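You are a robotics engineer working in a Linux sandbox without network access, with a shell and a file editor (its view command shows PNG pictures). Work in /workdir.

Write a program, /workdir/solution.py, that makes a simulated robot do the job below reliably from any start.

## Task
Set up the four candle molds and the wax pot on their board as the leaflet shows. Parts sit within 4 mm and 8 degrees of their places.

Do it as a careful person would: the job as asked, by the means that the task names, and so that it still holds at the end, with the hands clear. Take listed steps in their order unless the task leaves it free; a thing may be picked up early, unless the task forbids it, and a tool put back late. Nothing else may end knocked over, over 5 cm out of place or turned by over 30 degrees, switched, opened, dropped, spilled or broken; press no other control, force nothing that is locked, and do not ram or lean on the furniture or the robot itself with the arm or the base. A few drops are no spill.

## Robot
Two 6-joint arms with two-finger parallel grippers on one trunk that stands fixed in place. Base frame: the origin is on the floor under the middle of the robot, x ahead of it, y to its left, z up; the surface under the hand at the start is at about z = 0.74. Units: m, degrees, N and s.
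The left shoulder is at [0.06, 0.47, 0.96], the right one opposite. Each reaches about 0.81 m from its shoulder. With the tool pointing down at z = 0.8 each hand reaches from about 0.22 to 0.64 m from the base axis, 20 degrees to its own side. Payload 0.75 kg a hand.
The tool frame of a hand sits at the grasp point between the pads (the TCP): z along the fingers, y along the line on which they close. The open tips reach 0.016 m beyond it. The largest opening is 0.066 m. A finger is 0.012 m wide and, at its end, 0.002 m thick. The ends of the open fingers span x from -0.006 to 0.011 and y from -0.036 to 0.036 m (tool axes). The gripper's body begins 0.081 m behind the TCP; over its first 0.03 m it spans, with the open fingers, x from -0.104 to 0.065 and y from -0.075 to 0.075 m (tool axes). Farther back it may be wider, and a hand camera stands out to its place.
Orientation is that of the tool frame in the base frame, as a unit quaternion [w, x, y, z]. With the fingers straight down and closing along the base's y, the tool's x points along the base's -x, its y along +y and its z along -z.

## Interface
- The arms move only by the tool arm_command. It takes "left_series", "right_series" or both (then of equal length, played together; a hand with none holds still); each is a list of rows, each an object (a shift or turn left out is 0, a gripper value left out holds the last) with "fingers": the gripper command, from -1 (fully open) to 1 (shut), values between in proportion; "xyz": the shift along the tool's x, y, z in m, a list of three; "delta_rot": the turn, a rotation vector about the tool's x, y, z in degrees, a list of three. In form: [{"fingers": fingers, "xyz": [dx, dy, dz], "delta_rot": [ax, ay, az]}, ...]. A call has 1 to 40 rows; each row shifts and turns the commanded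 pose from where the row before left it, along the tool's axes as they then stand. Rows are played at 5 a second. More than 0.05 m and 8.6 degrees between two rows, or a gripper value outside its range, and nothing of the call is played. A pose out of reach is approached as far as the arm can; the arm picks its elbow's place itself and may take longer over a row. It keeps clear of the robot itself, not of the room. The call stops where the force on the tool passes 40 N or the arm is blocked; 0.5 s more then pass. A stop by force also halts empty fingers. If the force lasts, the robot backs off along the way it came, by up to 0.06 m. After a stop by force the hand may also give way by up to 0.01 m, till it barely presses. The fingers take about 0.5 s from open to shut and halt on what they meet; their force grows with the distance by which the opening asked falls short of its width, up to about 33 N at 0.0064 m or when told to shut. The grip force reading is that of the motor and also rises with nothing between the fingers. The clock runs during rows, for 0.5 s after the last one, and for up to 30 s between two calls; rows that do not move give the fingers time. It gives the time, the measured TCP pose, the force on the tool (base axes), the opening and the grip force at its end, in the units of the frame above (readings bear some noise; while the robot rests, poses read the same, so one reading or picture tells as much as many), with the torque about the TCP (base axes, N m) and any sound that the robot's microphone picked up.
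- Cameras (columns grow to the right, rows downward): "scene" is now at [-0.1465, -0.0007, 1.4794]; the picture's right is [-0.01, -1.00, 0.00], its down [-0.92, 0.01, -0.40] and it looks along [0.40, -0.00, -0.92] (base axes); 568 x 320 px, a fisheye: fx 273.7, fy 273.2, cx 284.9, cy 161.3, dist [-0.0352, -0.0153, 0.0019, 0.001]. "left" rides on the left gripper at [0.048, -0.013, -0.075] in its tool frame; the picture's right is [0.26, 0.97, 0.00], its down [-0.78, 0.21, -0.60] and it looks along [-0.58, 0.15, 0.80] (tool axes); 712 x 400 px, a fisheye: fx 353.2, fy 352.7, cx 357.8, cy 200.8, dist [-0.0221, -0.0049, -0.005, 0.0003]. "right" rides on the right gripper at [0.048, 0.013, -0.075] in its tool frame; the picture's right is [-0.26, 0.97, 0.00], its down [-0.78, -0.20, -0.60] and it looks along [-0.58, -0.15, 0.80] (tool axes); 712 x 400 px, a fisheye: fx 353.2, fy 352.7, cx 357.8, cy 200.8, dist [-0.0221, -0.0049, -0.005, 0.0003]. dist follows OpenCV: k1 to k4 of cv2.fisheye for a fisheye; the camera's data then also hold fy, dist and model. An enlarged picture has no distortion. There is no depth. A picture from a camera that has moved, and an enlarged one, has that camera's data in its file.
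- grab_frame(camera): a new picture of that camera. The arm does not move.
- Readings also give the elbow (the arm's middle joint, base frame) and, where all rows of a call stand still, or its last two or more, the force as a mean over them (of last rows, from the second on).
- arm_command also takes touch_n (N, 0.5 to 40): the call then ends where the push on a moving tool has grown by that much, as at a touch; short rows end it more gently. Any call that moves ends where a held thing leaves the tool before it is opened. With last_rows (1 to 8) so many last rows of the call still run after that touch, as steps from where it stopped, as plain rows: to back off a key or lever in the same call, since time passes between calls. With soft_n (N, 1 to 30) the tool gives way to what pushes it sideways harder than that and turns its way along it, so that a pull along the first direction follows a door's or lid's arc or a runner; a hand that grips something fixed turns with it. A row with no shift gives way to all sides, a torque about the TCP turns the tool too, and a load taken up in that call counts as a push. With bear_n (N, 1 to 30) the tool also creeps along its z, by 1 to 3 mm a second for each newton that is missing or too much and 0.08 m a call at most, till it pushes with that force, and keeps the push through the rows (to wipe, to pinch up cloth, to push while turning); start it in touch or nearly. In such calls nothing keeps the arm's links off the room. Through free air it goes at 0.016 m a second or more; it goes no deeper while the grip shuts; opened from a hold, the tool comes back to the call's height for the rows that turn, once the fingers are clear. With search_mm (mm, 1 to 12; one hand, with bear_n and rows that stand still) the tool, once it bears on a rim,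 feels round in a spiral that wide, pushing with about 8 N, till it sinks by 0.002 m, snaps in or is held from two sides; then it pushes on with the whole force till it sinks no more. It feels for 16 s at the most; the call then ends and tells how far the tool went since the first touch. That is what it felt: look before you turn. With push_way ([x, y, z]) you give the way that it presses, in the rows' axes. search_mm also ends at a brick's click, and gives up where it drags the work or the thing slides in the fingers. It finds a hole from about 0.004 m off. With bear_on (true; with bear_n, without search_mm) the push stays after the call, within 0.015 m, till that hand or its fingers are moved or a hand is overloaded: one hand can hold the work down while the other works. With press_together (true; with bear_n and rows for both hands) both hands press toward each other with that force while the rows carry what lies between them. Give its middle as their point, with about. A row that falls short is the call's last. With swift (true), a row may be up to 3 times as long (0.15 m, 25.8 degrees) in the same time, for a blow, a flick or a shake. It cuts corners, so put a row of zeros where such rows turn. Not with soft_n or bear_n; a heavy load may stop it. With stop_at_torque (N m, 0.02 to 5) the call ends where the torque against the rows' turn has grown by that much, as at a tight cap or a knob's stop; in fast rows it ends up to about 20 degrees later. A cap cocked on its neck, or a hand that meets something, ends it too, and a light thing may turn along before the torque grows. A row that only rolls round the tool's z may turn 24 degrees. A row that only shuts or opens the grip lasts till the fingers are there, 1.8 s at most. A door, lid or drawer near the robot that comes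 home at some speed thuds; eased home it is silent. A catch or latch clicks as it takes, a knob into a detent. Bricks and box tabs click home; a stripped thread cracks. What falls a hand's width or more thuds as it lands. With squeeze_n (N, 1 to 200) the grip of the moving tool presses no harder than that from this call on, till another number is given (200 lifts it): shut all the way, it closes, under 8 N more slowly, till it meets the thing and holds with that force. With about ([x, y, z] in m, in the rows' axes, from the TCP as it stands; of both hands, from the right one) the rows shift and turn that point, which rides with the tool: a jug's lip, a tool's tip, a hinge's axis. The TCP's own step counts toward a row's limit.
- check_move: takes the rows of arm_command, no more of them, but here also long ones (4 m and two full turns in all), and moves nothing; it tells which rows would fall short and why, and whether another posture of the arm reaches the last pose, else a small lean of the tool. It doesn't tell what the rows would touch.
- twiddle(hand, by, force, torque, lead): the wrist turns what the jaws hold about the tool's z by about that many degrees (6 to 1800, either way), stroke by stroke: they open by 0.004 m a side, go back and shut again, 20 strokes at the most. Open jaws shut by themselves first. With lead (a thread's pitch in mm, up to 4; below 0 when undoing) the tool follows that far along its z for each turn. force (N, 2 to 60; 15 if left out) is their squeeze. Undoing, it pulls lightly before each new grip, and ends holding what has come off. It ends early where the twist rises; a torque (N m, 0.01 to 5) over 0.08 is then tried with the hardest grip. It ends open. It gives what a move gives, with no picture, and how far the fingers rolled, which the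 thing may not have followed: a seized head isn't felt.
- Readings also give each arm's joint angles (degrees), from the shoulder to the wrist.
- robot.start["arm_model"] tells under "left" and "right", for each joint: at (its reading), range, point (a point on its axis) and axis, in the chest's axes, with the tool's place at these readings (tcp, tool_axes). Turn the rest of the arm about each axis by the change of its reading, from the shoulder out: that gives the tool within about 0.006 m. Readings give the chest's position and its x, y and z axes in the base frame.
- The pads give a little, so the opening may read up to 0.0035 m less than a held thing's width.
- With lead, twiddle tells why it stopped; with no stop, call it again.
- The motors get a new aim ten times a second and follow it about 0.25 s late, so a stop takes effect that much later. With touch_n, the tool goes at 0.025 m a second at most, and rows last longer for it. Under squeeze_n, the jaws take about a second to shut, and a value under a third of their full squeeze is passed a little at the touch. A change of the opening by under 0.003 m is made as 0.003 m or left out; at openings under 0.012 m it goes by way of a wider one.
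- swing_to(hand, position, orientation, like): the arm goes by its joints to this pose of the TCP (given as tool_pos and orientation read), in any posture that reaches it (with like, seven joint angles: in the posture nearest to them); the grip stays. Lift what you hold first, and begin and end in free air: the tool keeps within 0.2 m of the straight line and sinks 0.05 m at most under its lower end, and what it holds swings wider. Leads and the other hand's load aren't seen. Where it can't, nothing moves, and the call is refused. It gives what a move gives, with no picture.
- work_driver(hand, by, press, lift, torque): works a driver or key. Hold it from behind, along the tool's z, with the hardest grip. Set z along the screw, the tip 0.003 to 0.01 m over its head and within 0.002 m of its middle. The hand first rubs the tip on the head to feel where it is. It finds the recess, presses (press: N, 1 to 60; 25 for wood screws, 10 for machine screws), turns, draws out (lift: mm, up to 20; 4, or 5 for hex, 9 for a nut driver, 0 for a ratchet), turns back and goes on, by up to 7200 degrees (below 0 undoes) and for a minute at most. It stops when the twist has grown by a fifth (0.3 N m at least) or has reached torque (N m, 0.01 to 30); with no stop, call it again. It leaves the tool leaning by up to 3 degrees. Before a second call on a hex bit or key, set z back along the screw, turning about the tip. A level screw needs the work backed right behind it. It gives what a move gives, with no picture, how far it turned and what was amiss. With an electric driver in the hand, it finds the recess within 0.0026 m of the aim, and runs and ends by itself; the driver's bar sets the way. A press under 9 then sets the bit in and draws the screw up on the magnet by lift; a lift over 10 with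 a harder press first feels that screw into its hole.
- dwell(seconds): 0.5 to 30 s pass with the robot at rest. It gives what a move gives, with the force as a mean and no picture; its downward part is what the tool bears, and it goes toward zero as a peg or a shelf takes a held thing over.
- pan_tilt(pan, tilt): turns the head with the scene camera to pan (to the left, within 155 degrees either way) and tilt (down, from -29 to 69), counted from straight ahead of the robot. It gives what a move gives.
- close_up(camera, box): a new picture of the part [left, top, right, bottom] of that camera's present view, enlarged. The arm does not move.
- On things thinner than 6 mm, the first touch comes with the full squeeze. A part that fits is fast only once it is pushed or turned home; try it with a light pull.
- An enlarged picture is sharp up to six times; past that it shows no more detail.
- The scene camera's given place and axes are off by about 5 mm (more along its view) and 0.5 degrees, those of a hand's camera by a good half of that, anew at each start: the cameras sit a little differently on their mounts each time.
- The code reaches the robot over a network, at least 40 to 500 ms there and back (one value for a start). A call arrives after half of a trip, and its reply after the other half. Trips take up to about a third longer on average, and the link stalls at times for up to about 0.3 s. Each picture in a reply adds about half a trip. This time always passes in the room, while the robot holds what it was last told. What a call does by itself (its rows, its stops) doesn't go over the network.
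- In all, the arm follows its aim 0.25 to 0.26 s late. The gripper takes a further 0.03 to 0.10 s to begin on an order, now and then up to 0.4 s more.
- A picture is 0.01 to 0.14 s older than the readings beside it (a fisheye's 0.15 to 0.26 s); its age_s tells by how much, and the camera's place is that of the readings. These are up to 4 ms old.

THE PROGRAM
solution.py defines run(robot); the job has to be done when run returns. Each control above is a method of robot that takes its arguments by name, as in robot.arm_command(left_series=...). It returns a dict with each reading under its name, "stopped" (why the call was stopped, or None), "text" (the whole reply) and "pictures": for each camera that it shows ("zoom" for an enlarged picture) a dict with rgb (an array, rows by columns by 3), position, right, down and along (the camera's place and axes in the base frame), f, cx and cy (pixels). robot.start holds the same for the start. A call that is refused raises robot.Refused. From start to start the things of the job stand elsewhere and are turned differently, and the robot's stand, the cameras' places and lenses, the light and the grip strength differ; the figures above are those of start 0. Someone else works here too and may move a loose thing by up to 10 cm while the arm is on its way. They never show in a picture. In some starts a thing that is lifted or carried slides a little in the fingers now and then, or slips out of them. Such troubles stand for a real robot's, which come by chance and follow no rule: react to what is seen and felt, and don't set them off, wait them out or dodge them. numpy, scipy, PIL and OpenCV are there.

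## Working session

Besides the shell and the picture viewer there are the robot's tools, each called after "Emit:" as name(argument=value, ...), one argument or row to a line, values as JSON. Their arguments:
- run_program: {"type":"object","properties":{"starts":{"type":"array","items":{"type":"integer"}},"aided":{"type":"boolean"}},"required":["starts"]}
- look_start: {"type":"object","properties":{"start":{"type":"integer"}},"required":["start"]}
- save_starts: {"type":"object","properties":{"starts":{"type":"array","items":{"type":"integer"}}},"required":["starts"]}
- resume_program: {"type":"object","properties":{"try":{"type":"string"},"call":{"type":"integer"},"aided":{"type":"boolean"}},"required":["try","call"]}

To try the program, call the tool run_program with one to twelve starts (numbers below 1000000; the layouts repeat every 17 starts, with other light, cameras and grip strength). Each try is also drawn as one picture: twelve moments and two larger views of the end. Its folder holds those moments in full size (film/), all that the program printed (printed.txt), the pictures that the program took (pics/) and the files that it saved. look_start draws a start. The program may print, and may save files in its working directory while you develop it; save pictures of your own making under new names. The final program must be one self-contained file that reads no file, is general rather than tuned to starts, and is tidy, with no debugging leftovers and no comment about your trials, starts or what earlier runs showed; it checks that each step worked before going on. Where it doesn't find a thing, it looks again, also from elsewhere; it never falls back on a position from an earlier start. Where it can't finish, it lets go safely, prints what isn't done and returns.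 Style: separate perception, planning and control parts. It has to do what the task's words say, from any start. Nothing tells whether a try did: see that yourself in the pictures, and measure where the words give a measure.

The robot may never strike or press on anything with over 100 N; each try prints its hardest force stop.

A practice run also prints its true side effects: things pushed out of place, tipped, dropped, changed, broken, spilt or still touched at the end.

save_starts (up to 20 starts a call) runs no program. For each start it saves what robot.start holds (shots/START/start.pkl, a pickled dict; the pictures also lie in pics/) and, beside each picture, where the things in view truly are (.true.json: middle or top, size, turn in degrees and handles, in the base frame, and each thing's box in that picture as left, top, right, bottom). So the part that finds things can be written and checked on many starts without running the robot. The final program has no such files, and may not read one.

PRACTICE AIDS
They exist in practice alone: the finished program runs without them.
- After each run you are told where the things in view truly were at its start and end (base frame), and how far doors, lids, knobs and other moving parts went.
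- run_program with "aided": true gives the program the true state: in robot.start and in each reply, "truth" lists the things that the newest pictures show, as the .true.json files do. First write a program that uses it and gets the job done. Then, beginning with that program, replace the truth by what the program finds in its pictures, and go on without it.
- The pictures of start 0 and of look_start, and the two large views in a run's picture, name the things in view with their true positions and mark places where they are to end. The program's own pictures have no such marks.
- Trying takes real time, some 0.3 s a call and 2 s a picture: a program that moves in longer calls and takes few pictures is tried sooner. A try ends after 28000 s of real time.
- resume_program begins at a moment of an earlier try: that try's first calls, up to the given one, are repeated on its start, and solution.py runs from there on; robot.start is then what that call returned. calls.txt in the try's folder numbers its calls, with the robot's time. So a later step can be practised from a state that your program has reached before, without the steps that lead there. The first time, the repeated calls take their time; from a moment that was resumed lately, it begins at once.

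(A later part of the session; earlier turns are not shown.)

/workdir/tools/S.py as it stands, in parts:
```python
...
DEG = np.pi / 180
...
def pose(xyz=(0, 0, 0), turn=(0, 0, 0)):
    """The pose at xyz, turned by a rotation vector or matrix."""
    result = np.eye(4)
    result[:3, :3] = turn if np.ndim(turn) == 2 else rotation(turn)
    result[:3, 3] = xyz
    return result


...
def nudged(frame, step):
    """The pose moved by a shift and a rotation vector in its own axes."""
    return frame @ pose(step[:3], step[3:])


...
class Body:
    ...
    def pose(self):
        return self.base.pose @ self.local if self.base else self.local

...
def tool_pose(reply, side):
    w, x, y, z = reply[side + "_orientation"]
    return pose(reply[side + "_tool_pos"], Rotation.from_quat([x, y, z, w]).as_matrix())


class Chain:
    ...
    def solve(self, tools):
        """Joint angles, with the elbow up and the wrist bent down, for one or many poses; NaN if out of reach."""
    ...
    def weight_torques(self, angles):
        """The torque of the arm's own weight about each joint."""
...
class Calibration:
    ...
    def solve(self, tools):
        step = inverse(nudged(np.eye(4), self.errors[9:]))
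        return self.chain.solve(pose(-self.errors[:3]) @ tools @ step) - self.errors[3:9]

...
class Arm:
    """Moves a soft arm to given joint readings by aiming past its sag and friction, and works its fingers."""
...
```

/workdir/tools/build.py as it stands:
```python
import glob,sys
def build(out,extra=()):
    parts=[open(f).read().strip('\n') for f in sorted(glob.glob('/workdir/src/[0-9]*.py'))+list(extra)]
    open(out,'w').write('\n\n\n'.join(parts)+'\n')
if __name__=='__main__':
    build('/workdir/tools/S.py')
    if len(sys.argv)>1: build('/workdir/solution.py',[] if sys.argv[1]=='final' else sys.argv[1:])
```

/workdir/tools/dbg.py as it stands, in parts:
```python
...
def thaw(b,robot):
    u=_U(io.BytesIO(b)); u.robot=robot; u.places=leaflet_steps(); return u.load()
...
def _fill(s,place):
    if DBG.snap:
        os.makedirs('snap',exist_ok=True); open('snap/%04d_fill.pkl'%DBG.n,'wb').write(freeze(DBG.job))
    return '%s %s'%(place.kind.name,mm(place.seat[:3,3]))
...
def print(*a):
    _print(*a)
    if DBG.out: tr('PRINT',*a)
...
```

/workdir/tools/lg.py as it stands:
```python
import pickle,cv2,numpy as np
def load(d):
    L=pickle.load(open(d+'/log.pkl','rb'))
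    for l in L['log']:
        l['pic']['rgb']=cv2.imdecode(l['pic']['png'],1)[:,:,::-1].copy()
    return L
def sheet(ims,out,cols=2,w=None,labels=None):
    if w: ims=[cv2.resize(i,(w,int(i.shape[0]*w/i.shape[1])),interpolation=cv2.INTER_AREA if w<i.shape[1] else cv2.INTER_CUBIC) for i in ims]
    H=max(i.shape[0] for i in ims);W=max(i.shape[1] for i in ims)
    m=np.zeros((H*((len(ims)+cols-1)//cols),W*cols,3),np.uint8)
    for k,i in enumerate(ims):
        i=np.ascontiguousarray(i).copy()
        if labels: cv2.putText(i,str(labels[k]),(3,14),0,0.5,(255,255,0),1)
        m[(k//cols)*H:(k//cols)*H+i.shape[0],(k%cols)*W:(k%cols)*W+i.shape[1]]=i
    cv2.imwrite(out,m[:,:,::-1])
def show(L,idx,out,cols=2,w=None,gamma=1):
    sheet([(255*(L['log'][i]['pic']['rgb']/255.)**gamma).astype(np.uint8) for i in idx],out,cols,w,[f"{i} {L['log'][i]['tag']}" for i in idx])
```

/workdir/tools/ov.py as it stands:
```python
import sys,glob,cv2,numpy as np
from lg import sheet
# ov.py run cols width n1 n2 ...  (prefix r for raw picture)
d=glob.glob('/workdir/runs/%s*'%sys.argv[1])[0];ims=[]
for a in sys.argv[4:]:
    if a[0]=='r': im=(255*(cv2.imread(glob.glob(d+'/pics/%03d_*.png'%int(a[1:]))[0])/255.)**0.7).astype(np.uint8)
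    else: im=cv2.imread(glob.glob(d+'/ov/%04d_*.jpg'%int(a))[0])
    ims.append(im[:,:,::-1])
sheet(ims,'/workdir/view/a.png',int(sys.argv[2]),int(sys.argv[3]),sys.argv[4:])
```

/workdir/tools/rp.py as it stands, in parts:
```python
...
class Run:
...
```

```bash
cd /workdir/runs; sh() { awk -v a=$2 -v b=$3 '$1>=a && $1<=b' $1/trace.txt | grep -v "settle n0" | cut -c1-${4:-210}; echo; }; sh 023_start39 103 148;  sh 023_start17 270 274; sh 023_start17 388 396; sh 023_start17 511 524
```

```text
 103  244.1       settle n3 off(0.2 -0.5 0.1) 0.2 F[ 2 -2 -1]
 106  249.3       lower n3 to -2.5 off(2.3 -1.7 4.1) @(-148.3 -24.9 12.1)(-0.5 -0.6 0.2) F[0 1 8] 
 108  251.0       WATCH l b1.00/202(0.0 -0.3 0.1) 0.1s 
 113  258.8       settle n5 off(-1.1 -0.1 -0.0) 0.2 F[-2  1 -2]
 116  264.0       lower n3 to -2.5 off(2.2 -1.5 4.0) @(-148.5 -25.0 12.0)(-0.5 -0.5 0.2) F[ 2 -3  7] 
 118  265.7       WATCH l b0.98/203(-0.0 0.2 -0.0) 0.1s 
 120  269.1       settle n2 off(0.3 -0.4 -0.1) 0.2 F[ 1 -2  0]
 123  274.4       lower n3 to -2.5 off(2.1 -0.4 4.0) @(-148.6 -24.2 12.0)(-0.2 -0.3 0.2) F[1 0 8] 
 125  276.3       WATCH l b0.95/266(-0.5 0.3 -0.1) 0.1s 
 128  281.1       settle n3 off(-0.3 -0.3 -0.2) 0.2 F[0 0 0]
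 131  286.3       lower n3 to -2.5 off(3.0 -3.1 4.0) @(-148.0 -25.3 12.0)(-0.8 -0.7 0.3) F[ 1 -2  6] 
 133  288.2       WATCH l b1.00/202(0.4 -0.3 0.0) 0.1s 
 134  290.0       settle n1 off(-0.0 0.3 0.9) 0.2 F[-1  2 -2]
 137  295.2       lower n3 to -2.5 off(3.5 -0.4 3.7) @(-148.7 -24.8 11.7)(-0.4 -0.5 0.3) F[ 4 -2  8] 
 139  296.9       WATCH l b1.00/206(-0.0 -0.1 0.1) 0.1s 
 140  298.8       settle n1 off(-0.5 0.2 0.6) 0.2 F[-2  2 -1]
 143  304.1       lower n3 to -2.5 off(1.8 -2.6 3.7) @(-148.5 -24.4 11.7)(-0.5 -0.5 0.2) F[-2  1  5] 
 144  305.2     set_fingers 18.0 -> 18.4 g0.0 F[-1  2  0]
 146  307.4     IS_SEATED l b1.00/274(0.2 -0.4 0.1) | wide p 0.79/214 @(-149.7 -27.6 8.0)(0.3 0.2 0.0) ERR (0.2 0.2 0.0) yaw 0.0 tilt 0.4/0 0.4s True
 146  307.4 fill narrow panel (-177.3 0.0 8.0)
 146  307.4   take l lean0 c0.0 w4 q[ 16  21 104  -3  56  12]
 148  313.3     FIND_PART l r0.75/366(-0.1 -0.2 0.1) | narrow 0.74/195 @(-370.7 11.0 3.6)(0.0 0.0 87.5) ERR (-1.4 -0.5 -0.4) yaw 0.5 tilt 0.0/0 0.3s 

 271  545.1     pass_gate (20.0)
 272  545.1       WATCH r L0.83/219 dh(1.5 0.5 4.8)(0.6 -2.0 -0.1) @(-62.5 -0.3 44.7)(1.9 -0.3 149.7) ERR (0.7 0.1 -0.0) yaw 0.0 tilt 1.9/2 b0.98/172(1.0 -0.1 0.3) 0.9s 
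 273  547.8       settle n1 off(-0.3 -0.2 -3.3) 0.3 F[ 8  9 -2]
 274  547.8       WATCH r L0.82/219 dh(0.0 -0.0 -0.0)(-0.0 0.0 0.0) @(-61.8 -0.5 28.0)(-0.1 0.2 149.8) ERR (-0.6 -0.8 0.2) yaw 0.0 tilt 0.2/0 b0.98/167(0.1 0.1 -0.3) 0.8s 

 388  780.5     set_fingers 0.0 -> 2.7 g33.4 F[1 1 0]
 390  783.1     CHECK_LOAD r L0.94/195 dh(0.3 0.0 2.4)(-0.0 -0.3 -0.0) @(174.2 -237.1 37.0)(-0.5 -0.1 54.0) ERR (-0.1 1.4 1.5) yaw 0.0 tilt 0.5/0 0.9s 
 390  783.1   insert r lean15 c0.0 w4 q[43 56 44  2 65  7]
 391  792.2     pass_gate (46.0)
 392  792.2       WATCH r L0.88/195 dh(-0.2 -0.1 0.0)(-0.1 0.1 0.0) @(73.2 -1.1 72.6)(-0.0 -0.0 119.8) ERR (0.0 0.5 0.1) yaw 0.0 tilt 0.0/0 b0.97/188(0.3 0.1 -0.5) | votive 0.98/128 @(73.5 0.4 8.3)(-0.3 0.5 135
 394  796.9       settle n2 off(0.5 0.4 0.9) 0.3 F[-4 -3 -3]
 395  796.9       WATCH r L0.91/195 dh(0.0 0.0 -0.0)(0.0 -0.0 -0.0) @(72.8 1.6 61.9)(0.2 -0.2 119.9) ERR (-0.5 1.1 0.4) yaw 0.0 tilt 0.3/0 b0.98/178(-0.2 -0.1 -0.0) | votive 0.99/159 @(73.5 0.4 8.4)(-0.2 0.5 13

 512 1024.9     CHECK_LOAD r L0.90/302 dh(0.0 -0.4 -0.4)(-0.2 -0.3 -0.1) @(521.3 -166.5 33.6)(0.2 0.7 -74.0)  0.5s 
 512 1024.9   insert r lean5 c0.0 w55 q[ 35  56  44   9  77 -62]
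 514 1035.1     pass_gate (20.0)
 515 1035.1       WATCH r L0.80/294 dh(0.5 0.3 -6.6)(0.2 -0.7 0.1) @(152.2 -1.0 33.6)(-0.8 0.2 0.4)  b0.97/150(-0.5 -0.2 0.0) 1.7s 
 517 1039.7       settle n2 off(-0.1 0.1 1.3) 0.2 F[-5 -3 -2]
 520 1044.5       lower n3 to -2.5 off(-0.4 -0.2 -0.2) @(152.1 -0.4 7.8)(-0.1 0.1 0.2) F[-4 -3  2] 
 521 1045.5     set_fingers 66.0 -> 66.0 g0.1 F[ 3  2 -1]
 523 1047.7     IS_SEATED r b0.93/158(-0.4 0.5 -0.8) | wax po 0.94/249 @(152.5 -0.2 8.0)(0.7 -0.0 -0.0)  0.6s True
 524 1055.3 PRINT placed 18 calls 524 t 1055.3 cpu 114
```

```bash
cd /workdir/runs; sh() { awk -v a=$2 -v b=$3 '$1>=a && $1<=b' $1/trace.txt | grep -v "settle n0" | cut -c1-${4:-210}; echo; }; sh 023_start39 88 103 180; python3 - <<'EOF'
import pickle
L=pickle.load(open('023_start39/calls.pkl','rb'))
for i in range(90,128):
    n,a,e=L[i]
    ts=[t for t in e.get('truth') or [] if t['name']=='side panel' and abs(t['centre'][1]-0.15)<0.04 and t['centre'][0]<0.42]
    print(i+1,n[:5],e['left_tool_pos'],e['left_width'],[(t['centre'],t.get('tilt')) for t in ts])
EOF
```

```text
  88  213.5     set_fingers 0.0 -> 3.2 g21.0 F[0 0 0]
  90  216.2     CHECK_LOAD l L0.87/235 dh(0.4 -0.1 0.1)(-0.2 -0.1 -0.1) @(-412.2 13.7 38.1)(-0.4 -0.0 87.5) ERR (-0.2 -0.2 0.1) yaw -0.5 tilt 0.4/0 0.7s 
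  90  216.2   insert l lean0 c0.0 w4 q[ 44  32  84  -4  65 -47]
  92  228.4     pass_gate (36.0)
  93  228.4       WATCH l L0.82/203 dh(-0.1 -0.3 -0.3)(0.1 -0.3 0.4) @(-149.7 -27.6 58.7)(-0.4 -0.1 0.4) ERR (-0.5 -1.1 4.7) yaw 0.4 tilt 0.5/1 b0.99/285(0.4 -0.2 -0.1) | floor  0.
  94  231.5       settle n1 off(0.6 -1.2 -0.2) 0.1 F[ 0  0 -1]
  95  231.5       WATCH l L0.81/204 dh(-0.0 -0.0 0.0)(-0.0 0.0 -0.0) @(-148.6 -27.0 46.8)(0.0 -0.0 0.0) ERR (0.0 -0.4 3.8) yaw 0.0 tilt 0.0/0 b1.00/276(-0.1 0.1 -0.0) | floor  0.83
  97  235.8       settle n2 off(-0.3 0.0 0.4) 0.1 F[-2  1 -2]
  99  239.2       lower n2 to 23.0 off(-0.3 0.3 23.6) @(-150.1 -28.1 31.6)(-0.0 -0.0 0.0) F[-3  3 -2] 
  99  239.2     pass_gate (20.0)
 100  239.2       WATCH l b0.96/233(-0.1 0.3 -0.0) 0.2s 
 103  244.1       settle n3 off(0.2 -0.5 0.1) 0.2 F[ 2 -2 -1]

91 arm_c [0.4116, 0.1491, 0.9648] 0.0032 [([0.407, 0.151, 0.908], 1)]
92 arm_c [0.4106, 0.1489, 0.901] 0.0032 [([0.407, 0.15, 0.844], 1)]Traceback (most recent call last):
  File "<stdin>", line 6, in <module>
KeyError: 'left_tool_pos'
```

```bash
cd /workdir/tools; python3 ov.py 023_start39 3 520 90 93 100 223 251 495
```

```text
Traceback (most recent call last):
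  File "/workdir/tools/ov.py", line 7, in <module>
    else: im=cv2.imread(glob.glob(d+'/ov/%04d_*.jpg'%int(a))[0])
                        ~~~~~~~~~~~~~~~~~~~~~~~~~~~~~~~~~~~~^^^
IndexError: list index out of range
```

View /workdir/view/a.png

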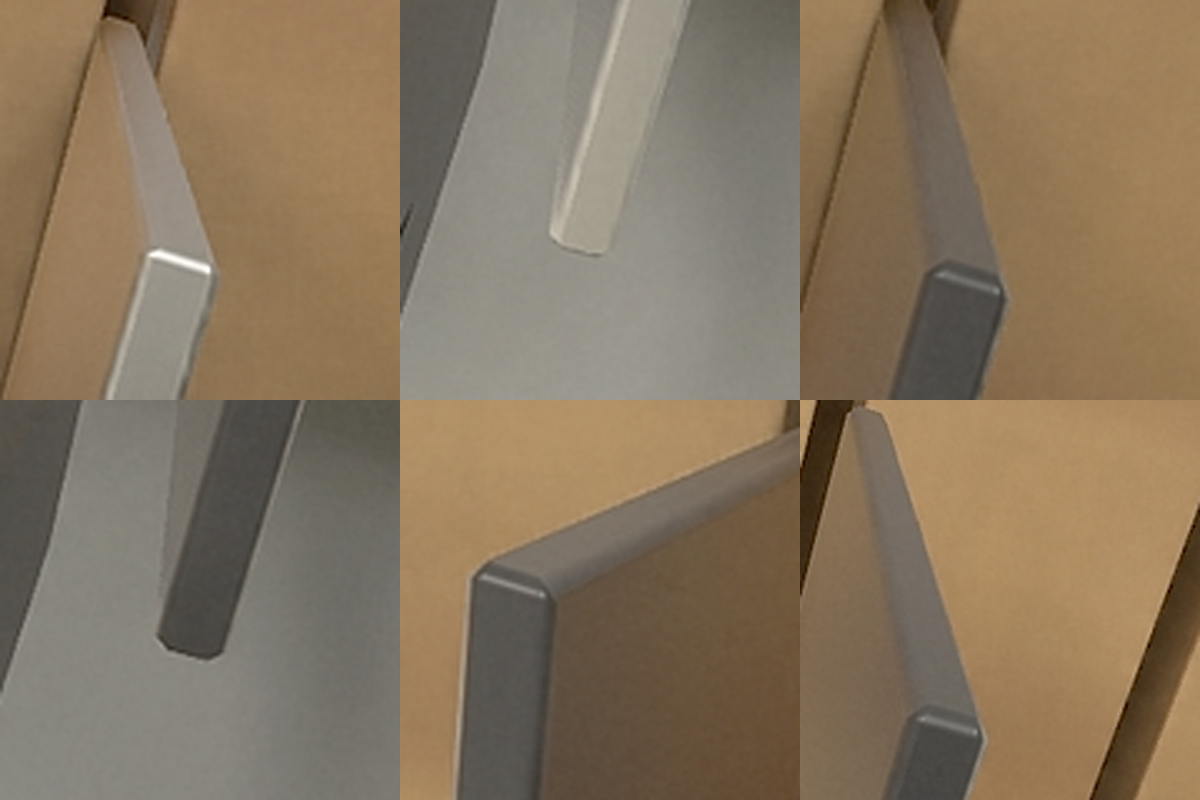

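```bash
cd /workdir/tools; ls ../runs/023_start39/ov | awk -F_ '($1>=88&&$1<=100)||($1>=220&&$1<=226)||($1>=250&&$1<=254)||($1>=490&&$1<=500)' | tr '\n' ' '; python3 ov.py 023_start39 3 520 90 93 100 223 251 494 2>&1 | tail -1
```

```text
0090_check_load.jpg 0093_watch.jpg 0095_watch.jpg 0100_watch.jpg 0221_check_load.jpg 0223_watch.jpg 0225_watch.jpg 0251_watch.jpg 0490_watch.jpg 0496_watch.jpg 0500_watch.jpg IndexError: list index out of range
```

```bash
cd /workdir/tools; python3 ov.py 023_start39 3 520 90 93 100 223 251 496
```

```text
(no output)
```

View /workdir/view/a.png

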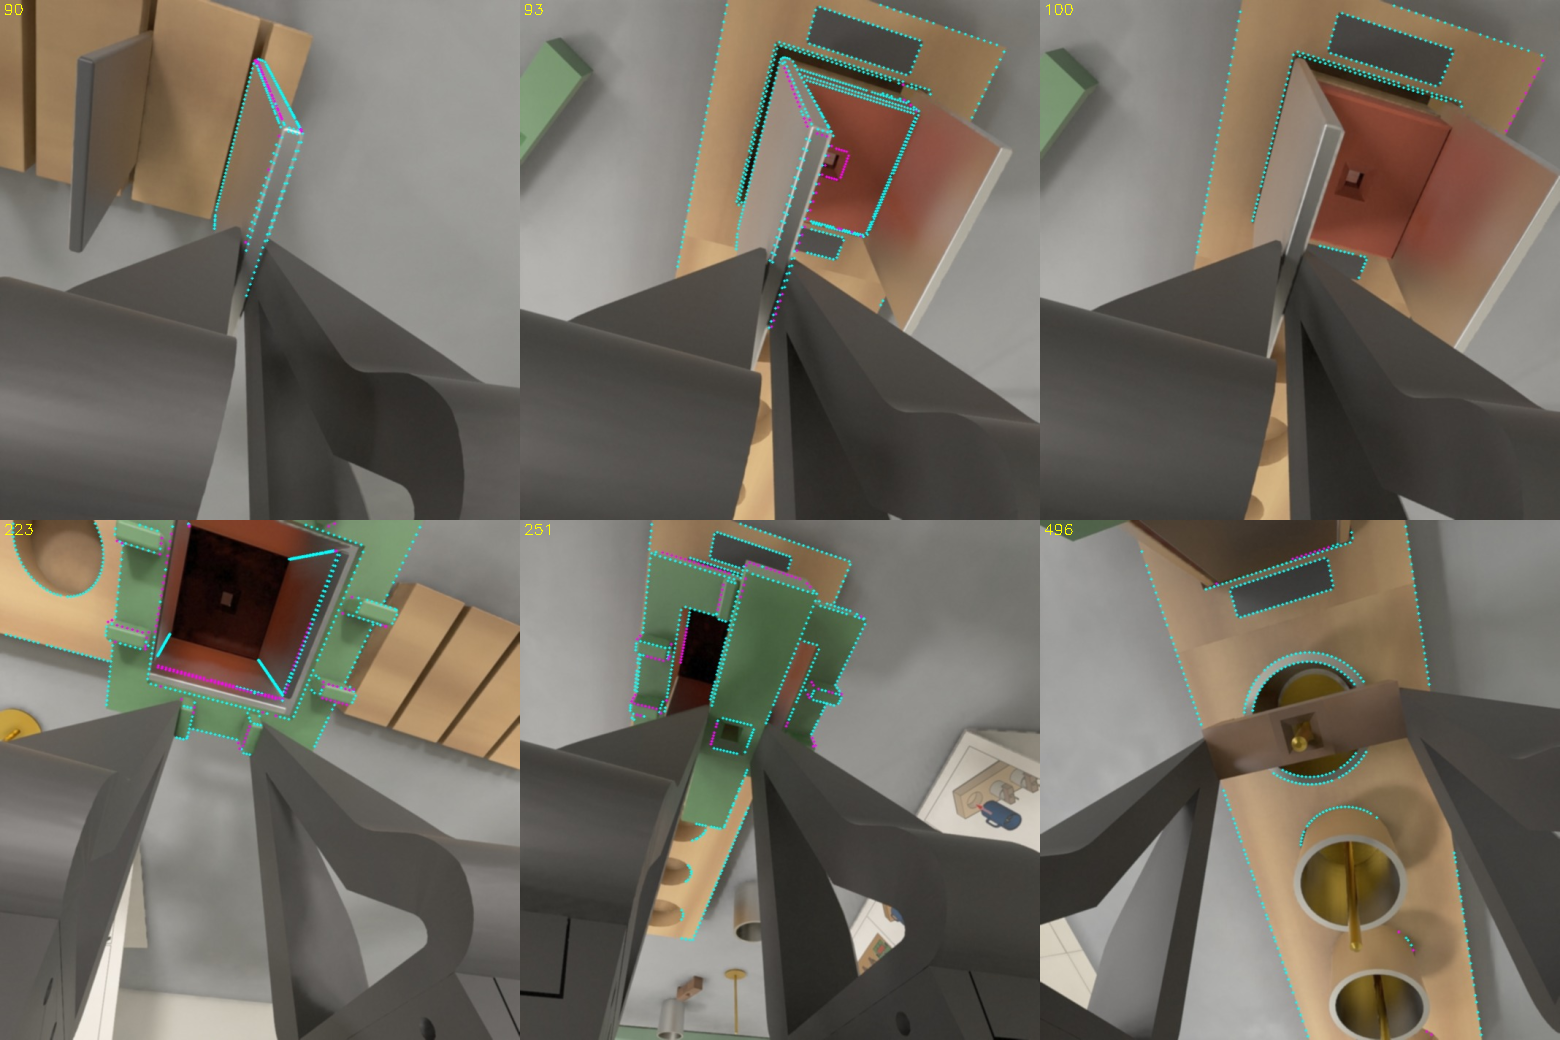

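```bash
cd /workdir/runs; sh() { awk -v a=$2 -v b=$3 '$1>=a && $1<=b' $1/trace.txt | grep -v "settle n0" | sed 's/ b[01]\.[0-9]*\/[0-9]*([^)]*)//; s/  */ /g' | cut -c1-${4:-230}; echo; }; sh 023_start39 240 262; sh 023_start39 462 510; sh 023_start17 484 504
```

```text
 241 483.9 CHECK_LOAD l L0.95/173 dh(-0.3 -0.1 0.2)(-0.1 0.0 -0.2) @(-119.0 -127.6 35.0)(-0.1 -0.0 -31.6) ERR (-0.2 -0.5 0.0) yaw 0.4 tilt 0.1/0 0.7s 
 241 483.9 insert l lean0 c0.0 w16 q[ 42 34 75 -4 72 -49]
 242 490.9 pass_gate (13.0)
 243 490.9 WATCH l L0.94/173 dh(-0.1 -0.0 0.0)(-0.1 0.2 0.0) @(-150.6 0.3 135.5)(0.3 0.3 0.2) ERR (0.5 -1.0 0.5) yaw 0.2 tilt 0.5/0 | collar 0.79/278 @(-149.7 -0.0 98.3)(0.5 -0.5 90.3) ERR (-0.5 -0.5 -0.0) yaw 0.3 tilt 0.7/0 1.0s 
 245 495.4 settle n2 off(0.8 0.3 -0.3) 0.1 F[ 2 -1 -1]
 246 495.4 WATCH l L0.96/173 dh(-0.0 0.0 0.0)(-0.0 0.0 0.0) @(-150.3 0.4 123.7)(-0.0 -0.1 0.1) ERR (-0.2 -1.0 0.7) yaw 0.1 tilt 0.1/0 | collar 0.78/258 @(-149.9 -0.2 98.4)(0.4 -0.4 90.4) ERR (-0.7 -0.7 0.0) yaw 0.4 tilt 0.6/0 1.2s
 247 498.4 settle n1 off(0.2 -0.5 0.9) 0.3 F[ 2 -2 0]
 249 502.2 lower n2 to -2.5 off(3.8 -2.8 11.8) @(-147.0 3.4 119.8)(-1.3 -1.5 0.0) F[-3 2 11] 
 251 503.7 WATCH l L0.85/173 dh(-0.8 0.3 0.1)(0.7 3.8 0.1) @(-149.9 -0.9 125.4)(3.6 -0.6 0.0) ERR (-0.3 -0.4 0.3) yaw 0.0 tilt 3.7/5 | collar 0.76/257 @(-149.8 0.0 98.4)(0.5 -0.4 90.3) ERR (-0.7 -0.4 0.1) yaw 0.3 tilt 0.6/0 0.9s 
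 252 506.6 settle n1 off(0.3 0.2 -0.2) 0.2 F[-1 1 -1]
 254 510.2 lower n2 to -2.5 off(0.1 -0.1 0.4) @(-149.5 -0.1 108.4)(-0.2 -0.2 0.0) F[0 0 1] 
 255 511.3 set_fingers 30.0 -> 29.9 g0.0 F[ 2 -1 0]
 257 513.6 IS_SEATED l | bridge 0.72/243 @(-149.7 0.3 108.2)(0.2 0.3 0.1) ERR (-0.6 -0.0 0.2) yaw 0.1 tilt 0.3/0 0.5s True
 257 513.6 fill long wick pin (-150.0 0.0 34.0)
 257 513.6 take l lean0 c0.0 w14 q[ 15 3 126 -3 52 62]
 258 515.9 set_fingers 28.0 -> 27.0 g0.1 F[-3 3 -1]
 260 523.3 FIND_PART l p0.78/160(0.6 0.1 0.0) | long w 0.89/102 @(-392.1 -86.4 3.8)(-0.1 -1.1 136.9) ERR (-0.6 -1.6 -0.7) yaw 0.0 tilt 1.1/1 0.2s 
 261 525.5 settle n1 off(-0.8 0.3 0.4) 0.2 F[-3 0 -2]

 463 943.5 settle n2 off(0.1 0.1 1.4) 0.2 F[4 5 0]
 464 943.5 WATCH r L0.94/182 dh(-0.0 0.0 -0.0)(0.0 -0.0 -0.0) @(-60.8 1.1 96.5)(-0.1 0.1 -90.3) ERR (0.3 0.1 0.5) yaw -0.3 tilt 0.2/0 | short 0.00/0 @(-61.2 0.9 12.0)(0.5 0.2 135.0) ERR (-0.8 -1.0 -0.5) yaw 0.0 tilt 0.5/0 0.7s 
 468 950.4 settle n4 off(0.4 0.3 0.4) 0.2 F[4 6 0]
 469 952.3 lower n1 to 7.0 off(1.6 1.7 42.1) @(-62.3 2.7 96.1)(0.5 -0.1 -89.9) F[-6 -6 0] 
 471 953.8 WATCH r L0.91/182 dh(-0.0 -0.0 -0.0)(-0.0 -0.0 0.0) @(-60.1 1.7 96.4)(-0.2 -0.1 -90.1) ERR (-0.1 0.7 0.4) yaw -0.1 tilt 0.2/1 | short 0.00/0 @(-61.2 0.9 12.0)(0.5 0.2 135.0) ERR (-0.8 -1.0 -0.5) yaw 0.0 tilt 0.5/0 1.2s 
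 475 961.4 settle n4 off(0.6 -0.3 1.3) 0.2 F[-3 -5 0]
 478 966.8 lower n3 to 7.0 off(0.8 1.3 16.7) @(-61.9 1.9 70.7)(0.2 -0.0 -89.8) F[-5 -5 0] 
 480 968.7 WATCH r L0.92/182 dh(-0.0 0.0 -0.0)(0.0 -0.0 0.0) @(-60.1 1.5 93.5)(-0.2 0.1 -90.2) ERR (-0.1 0.5 1.5) yaw -0.2 tilt 0.2/0 | short 0.00/0 @(-61.2 0.9 12.0)(0.5 0.2 135.0) ERR (-0.9 0.0 -0.5) yaw 0.0 tilt 0.5/0 0.8s 
 485 977.2 settle n5 off(0.6 0.3 0.6) 0.1 F[4 6 0]
 489 984.3 lower n4 to 7.0 off(0.1 0.1 7.1) @(-59.6 2.3 61.1)(0.1 -0.0 -90.2) F[-2 -3 -1] 
 489 984.3 pass_gate (4.0)
 490 984.3 WATCH r | votive 1.00/113 @(-61.7 0.6 8.3)(0.4 0.4 150.0) ERR (-0.5 -0.2 0.5) yaw 0.0 tilt 0.6/0 0.3s 
 493 989.4 settle n3 off(-0.4 0.2 0.9) 0.3 F[-1 0 -1]
 494 991.1 lower n1 to -2.5 off(0.1 0.0 4.8) @(-61.5 1.0 58.8)(-0.0 -0.1 -89.9) F[-5 -6 0] 
 496 992.6 WATCH r | votive 1.00/113 @(-61.9 0.6 8.2)(0.3 0.4 150.0) ERR (-0.7 -0.2 0.4) yaw 0.0 tilt 0.5/0 0.4s 
 497 994.8 settle n1 off(0.4 0.1 1.2) 0.2 F[2 4 0]
 498 996.5 lower n1 to -2.5 off(0.6 1.0 5.8) @(-62.6 1.5 59.8)(0.3 -0.2 -90.0) F[2 2 1] 
 500 997.9 WATCH r | votive 1.00/113 @(-61.9 0.6 8.1)(0.4 0.4 150.0) ERR (-0.7 -0.1 0.4) yaw 0.0 tilt 0.6/0 0.3s 
 504 1005.1 settle n4 off(-0.2 0.7 -0.3) 0.1 F[-2 -2 -1]
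 505 1007.0 lower n1 to -2.5 off(0.4 1.5 0.4) @(-62.0 2.3 54.4)(0.3 0.2 -90.1) F[6 8 3] 
 506 1008.0 set_fingers 66.0 -> 65.9 g0.2 F[ 6 7 -1]
 508 1010.4 IS_SEATED r | wick b 0.97/154 @(-62.0 1.8 54.0)(0.0 0.8 -90.1) ERR (0.1 0.0 0.0) yaw -0.1 tilt 0.8/0 0.4s True
 508 1010.4 fill wick bar (6.0 0.0 54.0)
 508 1010.4 take r lean10 c0.3 w16 q[ 22 23 124 6 42 10]
 509 1012.3 set_fingers 30.0 -> 29.9 g0.1 F[-1 -1 0]

 484 981.6 lower n4 to 7.0 off(-0.3 -0.4 6.3) @(74.0 -0.0 60.3)(-0.2 -0.1 -89.8) F[-4 -2 -2] 
 484 981.6 pass_gate (4.0)
 485 981.6 WATCH r | votive 1.00/119 @(73.7 0.3 8.2)(0.2 0.3 135.0) ERR (0.4 0.1 0.5) yaw 0.0 tilt 0.4/0 0.4s 
 487 984.9 settle n2 off(-0.5 -0.2 1.0) 0.4 F[-6 -4 -1]
 489 988.2 lower n2 to -2.5 off(1.0 1.4 2.8) @(72.7 1.6 56.8)(0.3 -0.5 -90.1) F[1 1 0] 
 491 989.6 WATCH r | votive 1.00/120 @(73.7 0.5 8.2)(0.3 0.5 135.0) ERR (0.4 0.4 0.4) yaw 0.0 tilt 0.6/1 0.5s 
 494 994.5 settle n3 off(-0.7 0.0 -0.3) 0.2 F[-3 -3 -1]
 495 996.3 lower n1 to -2.5 off(0.5 1.4 2.5) @(72.6 1.6 56.5)(0.5 -0.2 -90.1) F[-2 -2 2] 
 497 997.9 WATCH r | votive 1.00/118 @(73.5 0.4 8.1)(0.1 0.4 135.0) ERR (0.1 0.3 0.4) yaw 0.0 tilt 0.4/0 0.3s 
 500 1002.5 settle n3 off(0.0 0.1 -0.2) 0.1 F[-2 -1 -1]
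 501 1004.4 lower n1 to -2.5 off(0.9 0.5 2.0) @(74.2 2.7 56.0)(0.1 -0.3 -89.9) F[-5 -3 -1] 
 502 1005.3 set_fingers 66.0 -> 66.0 g0.0 F[4 4 1]
 504 1007.5 IS_SEATED r | wick b 0.97/160 @(74.7 1.6 54.0)(0.2 0.8 -89.8) ERR (0.2 0.5 0.0) yaw 0.2 tilt 0.8/0 0.4s True
 504 1007.5 fill wax pot (152.0 0.0 8.0)
 504 1007.5 take r lean5 c0.7 w55 q[ -7 13 126 8 36 -32]
```

```bash
cd /workdir/tools; cat > jl.py <<'EOF'
from rp import *
R=Run(sys.argv[1]);side=sys.argv[2];a,b=int(sys.argv[3]),int(sys.argv[4])
import glob
f=sorted(glob.glob(R.d+'/snap/*_fill.pkl'))[0];J=thaw(open(f,'rb').read(),R);arm=[x for x in J.arms if x.side==side][0];ch=arm.chain
aim=None;prev=None
for i,(n,k,e) in enumerate(R.log[:b]):
    if n=='swing_to' and k['hand']==side:
        w,x,y,z=k['orientation'];aim=pose(k['position'],Rotation.from_quat([x,y,z,w]).as_matrix())
    if n=='arm_command' and side+'_series' in k:
        aims=[]
        for r in k[side+'_series']:
            if 'xyz' in r: aim=nudged(aim,np.r_[r['xyz'],np.array(r['delta_rot'])*DEG]);aims.append(aim)
        q=ch.solve(tool_pose(e,side))
        if i+1>=a and len(aims)>1:
            g=ch.weight_torques(q);u=ch.solve(aims[-2])+Arm.SOFTNESS*g;u0=ch.solve(aims[-1])+Arm.SOFTNESS*g
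            print(i+1,'q',(q/DEG).round(0)[:5],'moved',((q-prev)/DEG)[[0,1,2,4]],'lead',((u-u0)/DEG)[[0,1,2,4]],'short',((u0-q)/DEG)[[0,1,2,4]],'F',e[side+'_wrist_force'])
        prev=q
EOF
python3 jl.py 023_start39 right 463 505
```

```text
463 q [50. 57. 37. 16. 69.] moved [-0.08  0.31 -1.49  0.86] lead [-0.12  1.06 -0.48  0.23] short [-0.04 -0.03  0.27 -0.23] F [4.3, 5.2, -0.2]
465 q [50. 56. 38. 16. 69.] moved [ 0.01 -0.86  0.48 -0.38] lead [-0.12 -1.03  0.41 -0.18] short [-0.07  0.83 -0.17  0.09] F [-6.0, -6.1, 0.0]
466 q [50. 57. 37. 16. 69.] moved [-0.02  1.29 -0.62  0.35] lead [-0.13  1.01 -0.38 -0.01] short [-0.05 -0.39  0.39 -0.23] F [0.7, -0.1, -1.5]
467 q [50. 56. 38. 16. 69.] moved [-0.   -0.77  1.07 -0.46] lead [-0.11 -1.02  0.39 -0.19] short [-0.06  0.32 -0.6   0.17] F [-1.9, -3.4, -0.6]
468 q [50. 57. 38. 16. 69.] moved [-0.01  0.36 -0.73  0.18] lead [-0.12  1.02 -0.39  0.18] short [-0.05 -0.01  0.09  0.  ] F [4.3, 5.5, -0.3]
469 q [50. 57. 37. 16. 69.] moved [-0.13  0.08 -0.16 -0.33] lead [-0.13  1.03  0.4  -0.2 ] short [ 0.09  0.21  1.13 -0.81] F [-5.5, -5.6, 0.0]
470 q [50. 57. 38. 16. 69.] moved [ 0.09 -0.22  0.17  0.6 ] lead [ 0.12 -1.04  0.44  0.17] short [-0.01  0.1  -0.06 -0.1 ] F [0.4, 0.4, -0.4]
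472 q [50. 57. 38. 16. 69.] moved [-0.02  0.01  0.81 -0.54] lead [ 0.   -1.02  0.39 -0.17] short [ 0.    0.01 -0.55  0.22] F [-2.5, -3.4, -2.3]
473 q [50. 56. 39. 16. 68.] moved [ 0.   -0.12  0.11 -0.22] lead [ 0.12 -1.04 -0.36  0.17] short [ 0.    0.14 -0.73  0.48] F [6.2, 7.6, 0.0]
474 q [50. 57. 38. 16. 69.] moved [ 0.02  0.08 -0.32  0.28] lead [ 0.12  1.01 -0.38  0.18] short [-0.01  0.06 -0.42  0.21] F [2.8, 1.3, -1.5]
475 q [50. 56. 38. 16. 69.] moved [-0.02 -0.1  -0.29  0.18] lead [ 0.   -0.03 -0.34  0.16] short [ 0.01  0.18 -0.2   0.07] F [-3.4, -5.1, -0.2]
476 q [50. 57. 39. 16. 68.] moved [ 0.02  0.13  1.39 -1.24] lead [ 0.12  1.02  0.44 -0.22] short [ 0.01  0.31 -0.79  0.29] F [0.3, 2.0, -1.0]
477 q [50. 57. 41. 16. 66.] moved [ 0.01  0.46  1.25 -1.66] lead [ 0.12  1.04  0.37 -0.17] short [-0.    0.31 -1.01  0.49] F [-3.2, -2.6, -1.5]
478 q [50. 58. 40. 16. 65.] moved [-0.02  1.06 -0.9  -0.45] lead [-0.    0.99  0.48 -0.23] short [ 0.02 -0.04  0.81 -0.64] F [-4.6, -4.9, -0.3]
479 q [50. 57. 38. 16. 69.] moved [ 0.01 -1.36 -1.8   3.36] lead [ 0.13 -1.03 -0.39  0.17] short [ 0.01 -0.14 -0.24  0.21] F [6.5, 6.9, -0.4]
481 q [50. 57. 38. 16. 69.] moved [-0.06 -0.17 -0.08 -0.06] lead [-0.12 -1.05  0.44 -0.21] short [-0.06 -0.05  0.22  0.01] F [3.7, 3.5, 0.9]
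482 q [50. 57. 37. 16. 69.] moved [-0.09 -0.02 -0.62  0.56] lead [-0.12 -1.    0.35 -0.16] short [ 0.03 -0.05  0.89 -0.57] F [-4.9, -5.3, -0.3]
483 q [50. 57. 38. 16. 69.] moved [-0.03  0.17  0.47 -0.27] lead [ 0.12 -1.01  0.36 -0.16] short [ 0.07 -0.21  0.43 -0.34] F [0.8, 0.1, -0.2]
484 q [50. 56. 38. 16. 68.] moved [ 0.01 -0.28  0.6  -0.56] lead [ 0.12 -1.04  0.42 -0.2 ] short [ 0.07  0.05 -0.15  0.19] F [-3.2, -3.5, -2.2]
485 q [50. 57. 38. 16. 69.] moved [ 0.02  0.15 -0.41  0.35] lead [ 0.13 -0.01 -0.4   0.19] short [ 0.05 -0.11  0.27 -0.15] F [4.4, 5.7, -0.2]
486 q [50. 57. 40. 16. 67.] moved [-0.01 -0.01  1.68 -1.62] lead [ 0.12  1.04  0.36 -0.17] short [ 0.07  0.17 -0.52  0.34] F [-2.6, -4.0, -0.8]
487 q [50. 57. 40. 16. 66.] moved [ 0.06  0.41  0.77 -1.28] lead [ 0.12  1.01  0.46 -0.23] short [ 0.01  0.27 -0.36  0.23] F [3.2, 4.5, -1.0]
488 q [50. 58. 40. 16. 65.] moved [-0.01  0.96  0.14 -0.85] lead [ 0.    1.05  0.37 -0.18] short [ 0.02 -0.03  0.53 -0.57] F [-2.9, -4.5, -0.9]
489 q [50. 58. 42. 16. 64.] moved [ 0.    0.1   1.22 -1.49] lead [ 0.    1.02  0.41 -0.19] short [ 0.02  0.19 -0.42  0.35] F [-2.1, -3.4, -0.9]
491 q [50. 59. 40. 16. 64.] moved [ 0.22  0.96 -1.25  0.55] lead [ 0.12  1.07 -0.48  0.24] short [ 0.01 -0.57  0.34  0.05] F [6.1, 7.3, -1.5]
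492 q [50. 59. 41. 16. 64.] moved [ 0.03 -0.24  0.56 -0.1 ] lead [ 0.01 -1.03  0.39  0.02] short [-0.03 -0.31 -0.25  0.16] F [1.7, 2.9, -1.7]
493 q [50. 58. 40. 16. 64.] moved [-0.02 -0.28 -0.46  0.46] lead [-0.12 -1.04 -0.38  0.18] short [-0.01 -0.04  0.22 -0.3 ] F [-1.1, 0.1, -1.0]
494 q [50. 59. 41. 16. 64.] moved [ 0.    0.1   0.42 -0.63] lead [-0.    1.03  0.39 -0.19] short [-0.    0.34  0.22 -0.55] F [-4.9, -5.7, -0.5]
495 q [50. 58. 41. 16. 64.] moved [ 0.04 -0.37  0.03  0.27] lead [ 0.01 -1.03 -0.41  0.2 ] short [-0.04  0.19 -0.34  0.21] F [4.8, 5.9, 0.7]
497 q [50. 58. 41. 16. 64.] moved [-0.03 -0.06  0.26 -0.38] lead [-0.11  1.02 -0.37 -0.02] short [-0.    0.35 -0.55  0.44] F [2.0, 3.9, -0.4]
498 q [50. 58. 41. 16. 63.] moved [ 0.    0.34 -0.17 -0.28] lead [ 0.01  1.03 -0.39 -0.21] short [-0.01  0.46  0.06 -0.14] F [1.8, 1.6, 1.3]
499 q [50. 58. 41. 16. 64.] moved [-0.02 -0.16 -0.14  0.61] lead [ 0.01 -1.01 -0.44  0.21] short [ 0.01  0.1  -0.3   0.24] F [5.2, 6.5, 0.2]
501 q [50. 58. 41. 16. 65.] moved [ 0.01  0.17 -0.38  0.47] lead [-0.12  1.04 -0.42  0.2 ] short [-0.13 -0.05  0.23 -0.37] F [4.2, 3.8, -0.9]
502 q [50. 58. 41. 16. 64.] moved [-0.08 -0.49  0.55 -0.6 ] lead [-0.11 -1.02  0.39 -0.19] short [-0.05  0.42 -0.3   0.23] F [-3.2, -4.3, -0.1]
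503 q [50. 59. 41. 16. 64.] moved [-0.    0.52 -0.    0.02] lead [-0.11  1.04 -0.43  0.21] short [-0.05 -0.09 -0.3   0.2 ] F [6.2, 7.4, -0.4]
504 q [50. 59. 41. 16. 64.] moved [-0.01  0.05 -0.47  0.23] lead [-0.12 -1.04 -0.38  0.18] short [-0.03 -0.13  0.13  0.  ] F [-2.1, -2.0, -0.8]
505 q [50. 59. 41. 17. 63.] moved [-0.08  0.6   0.11 -0.82] lead [-0.11  1.03  0.4  -0.2 ] short [ 0.05 -0.1   0.63 -0.38] F [5.9, 8.1, 2.6]
```

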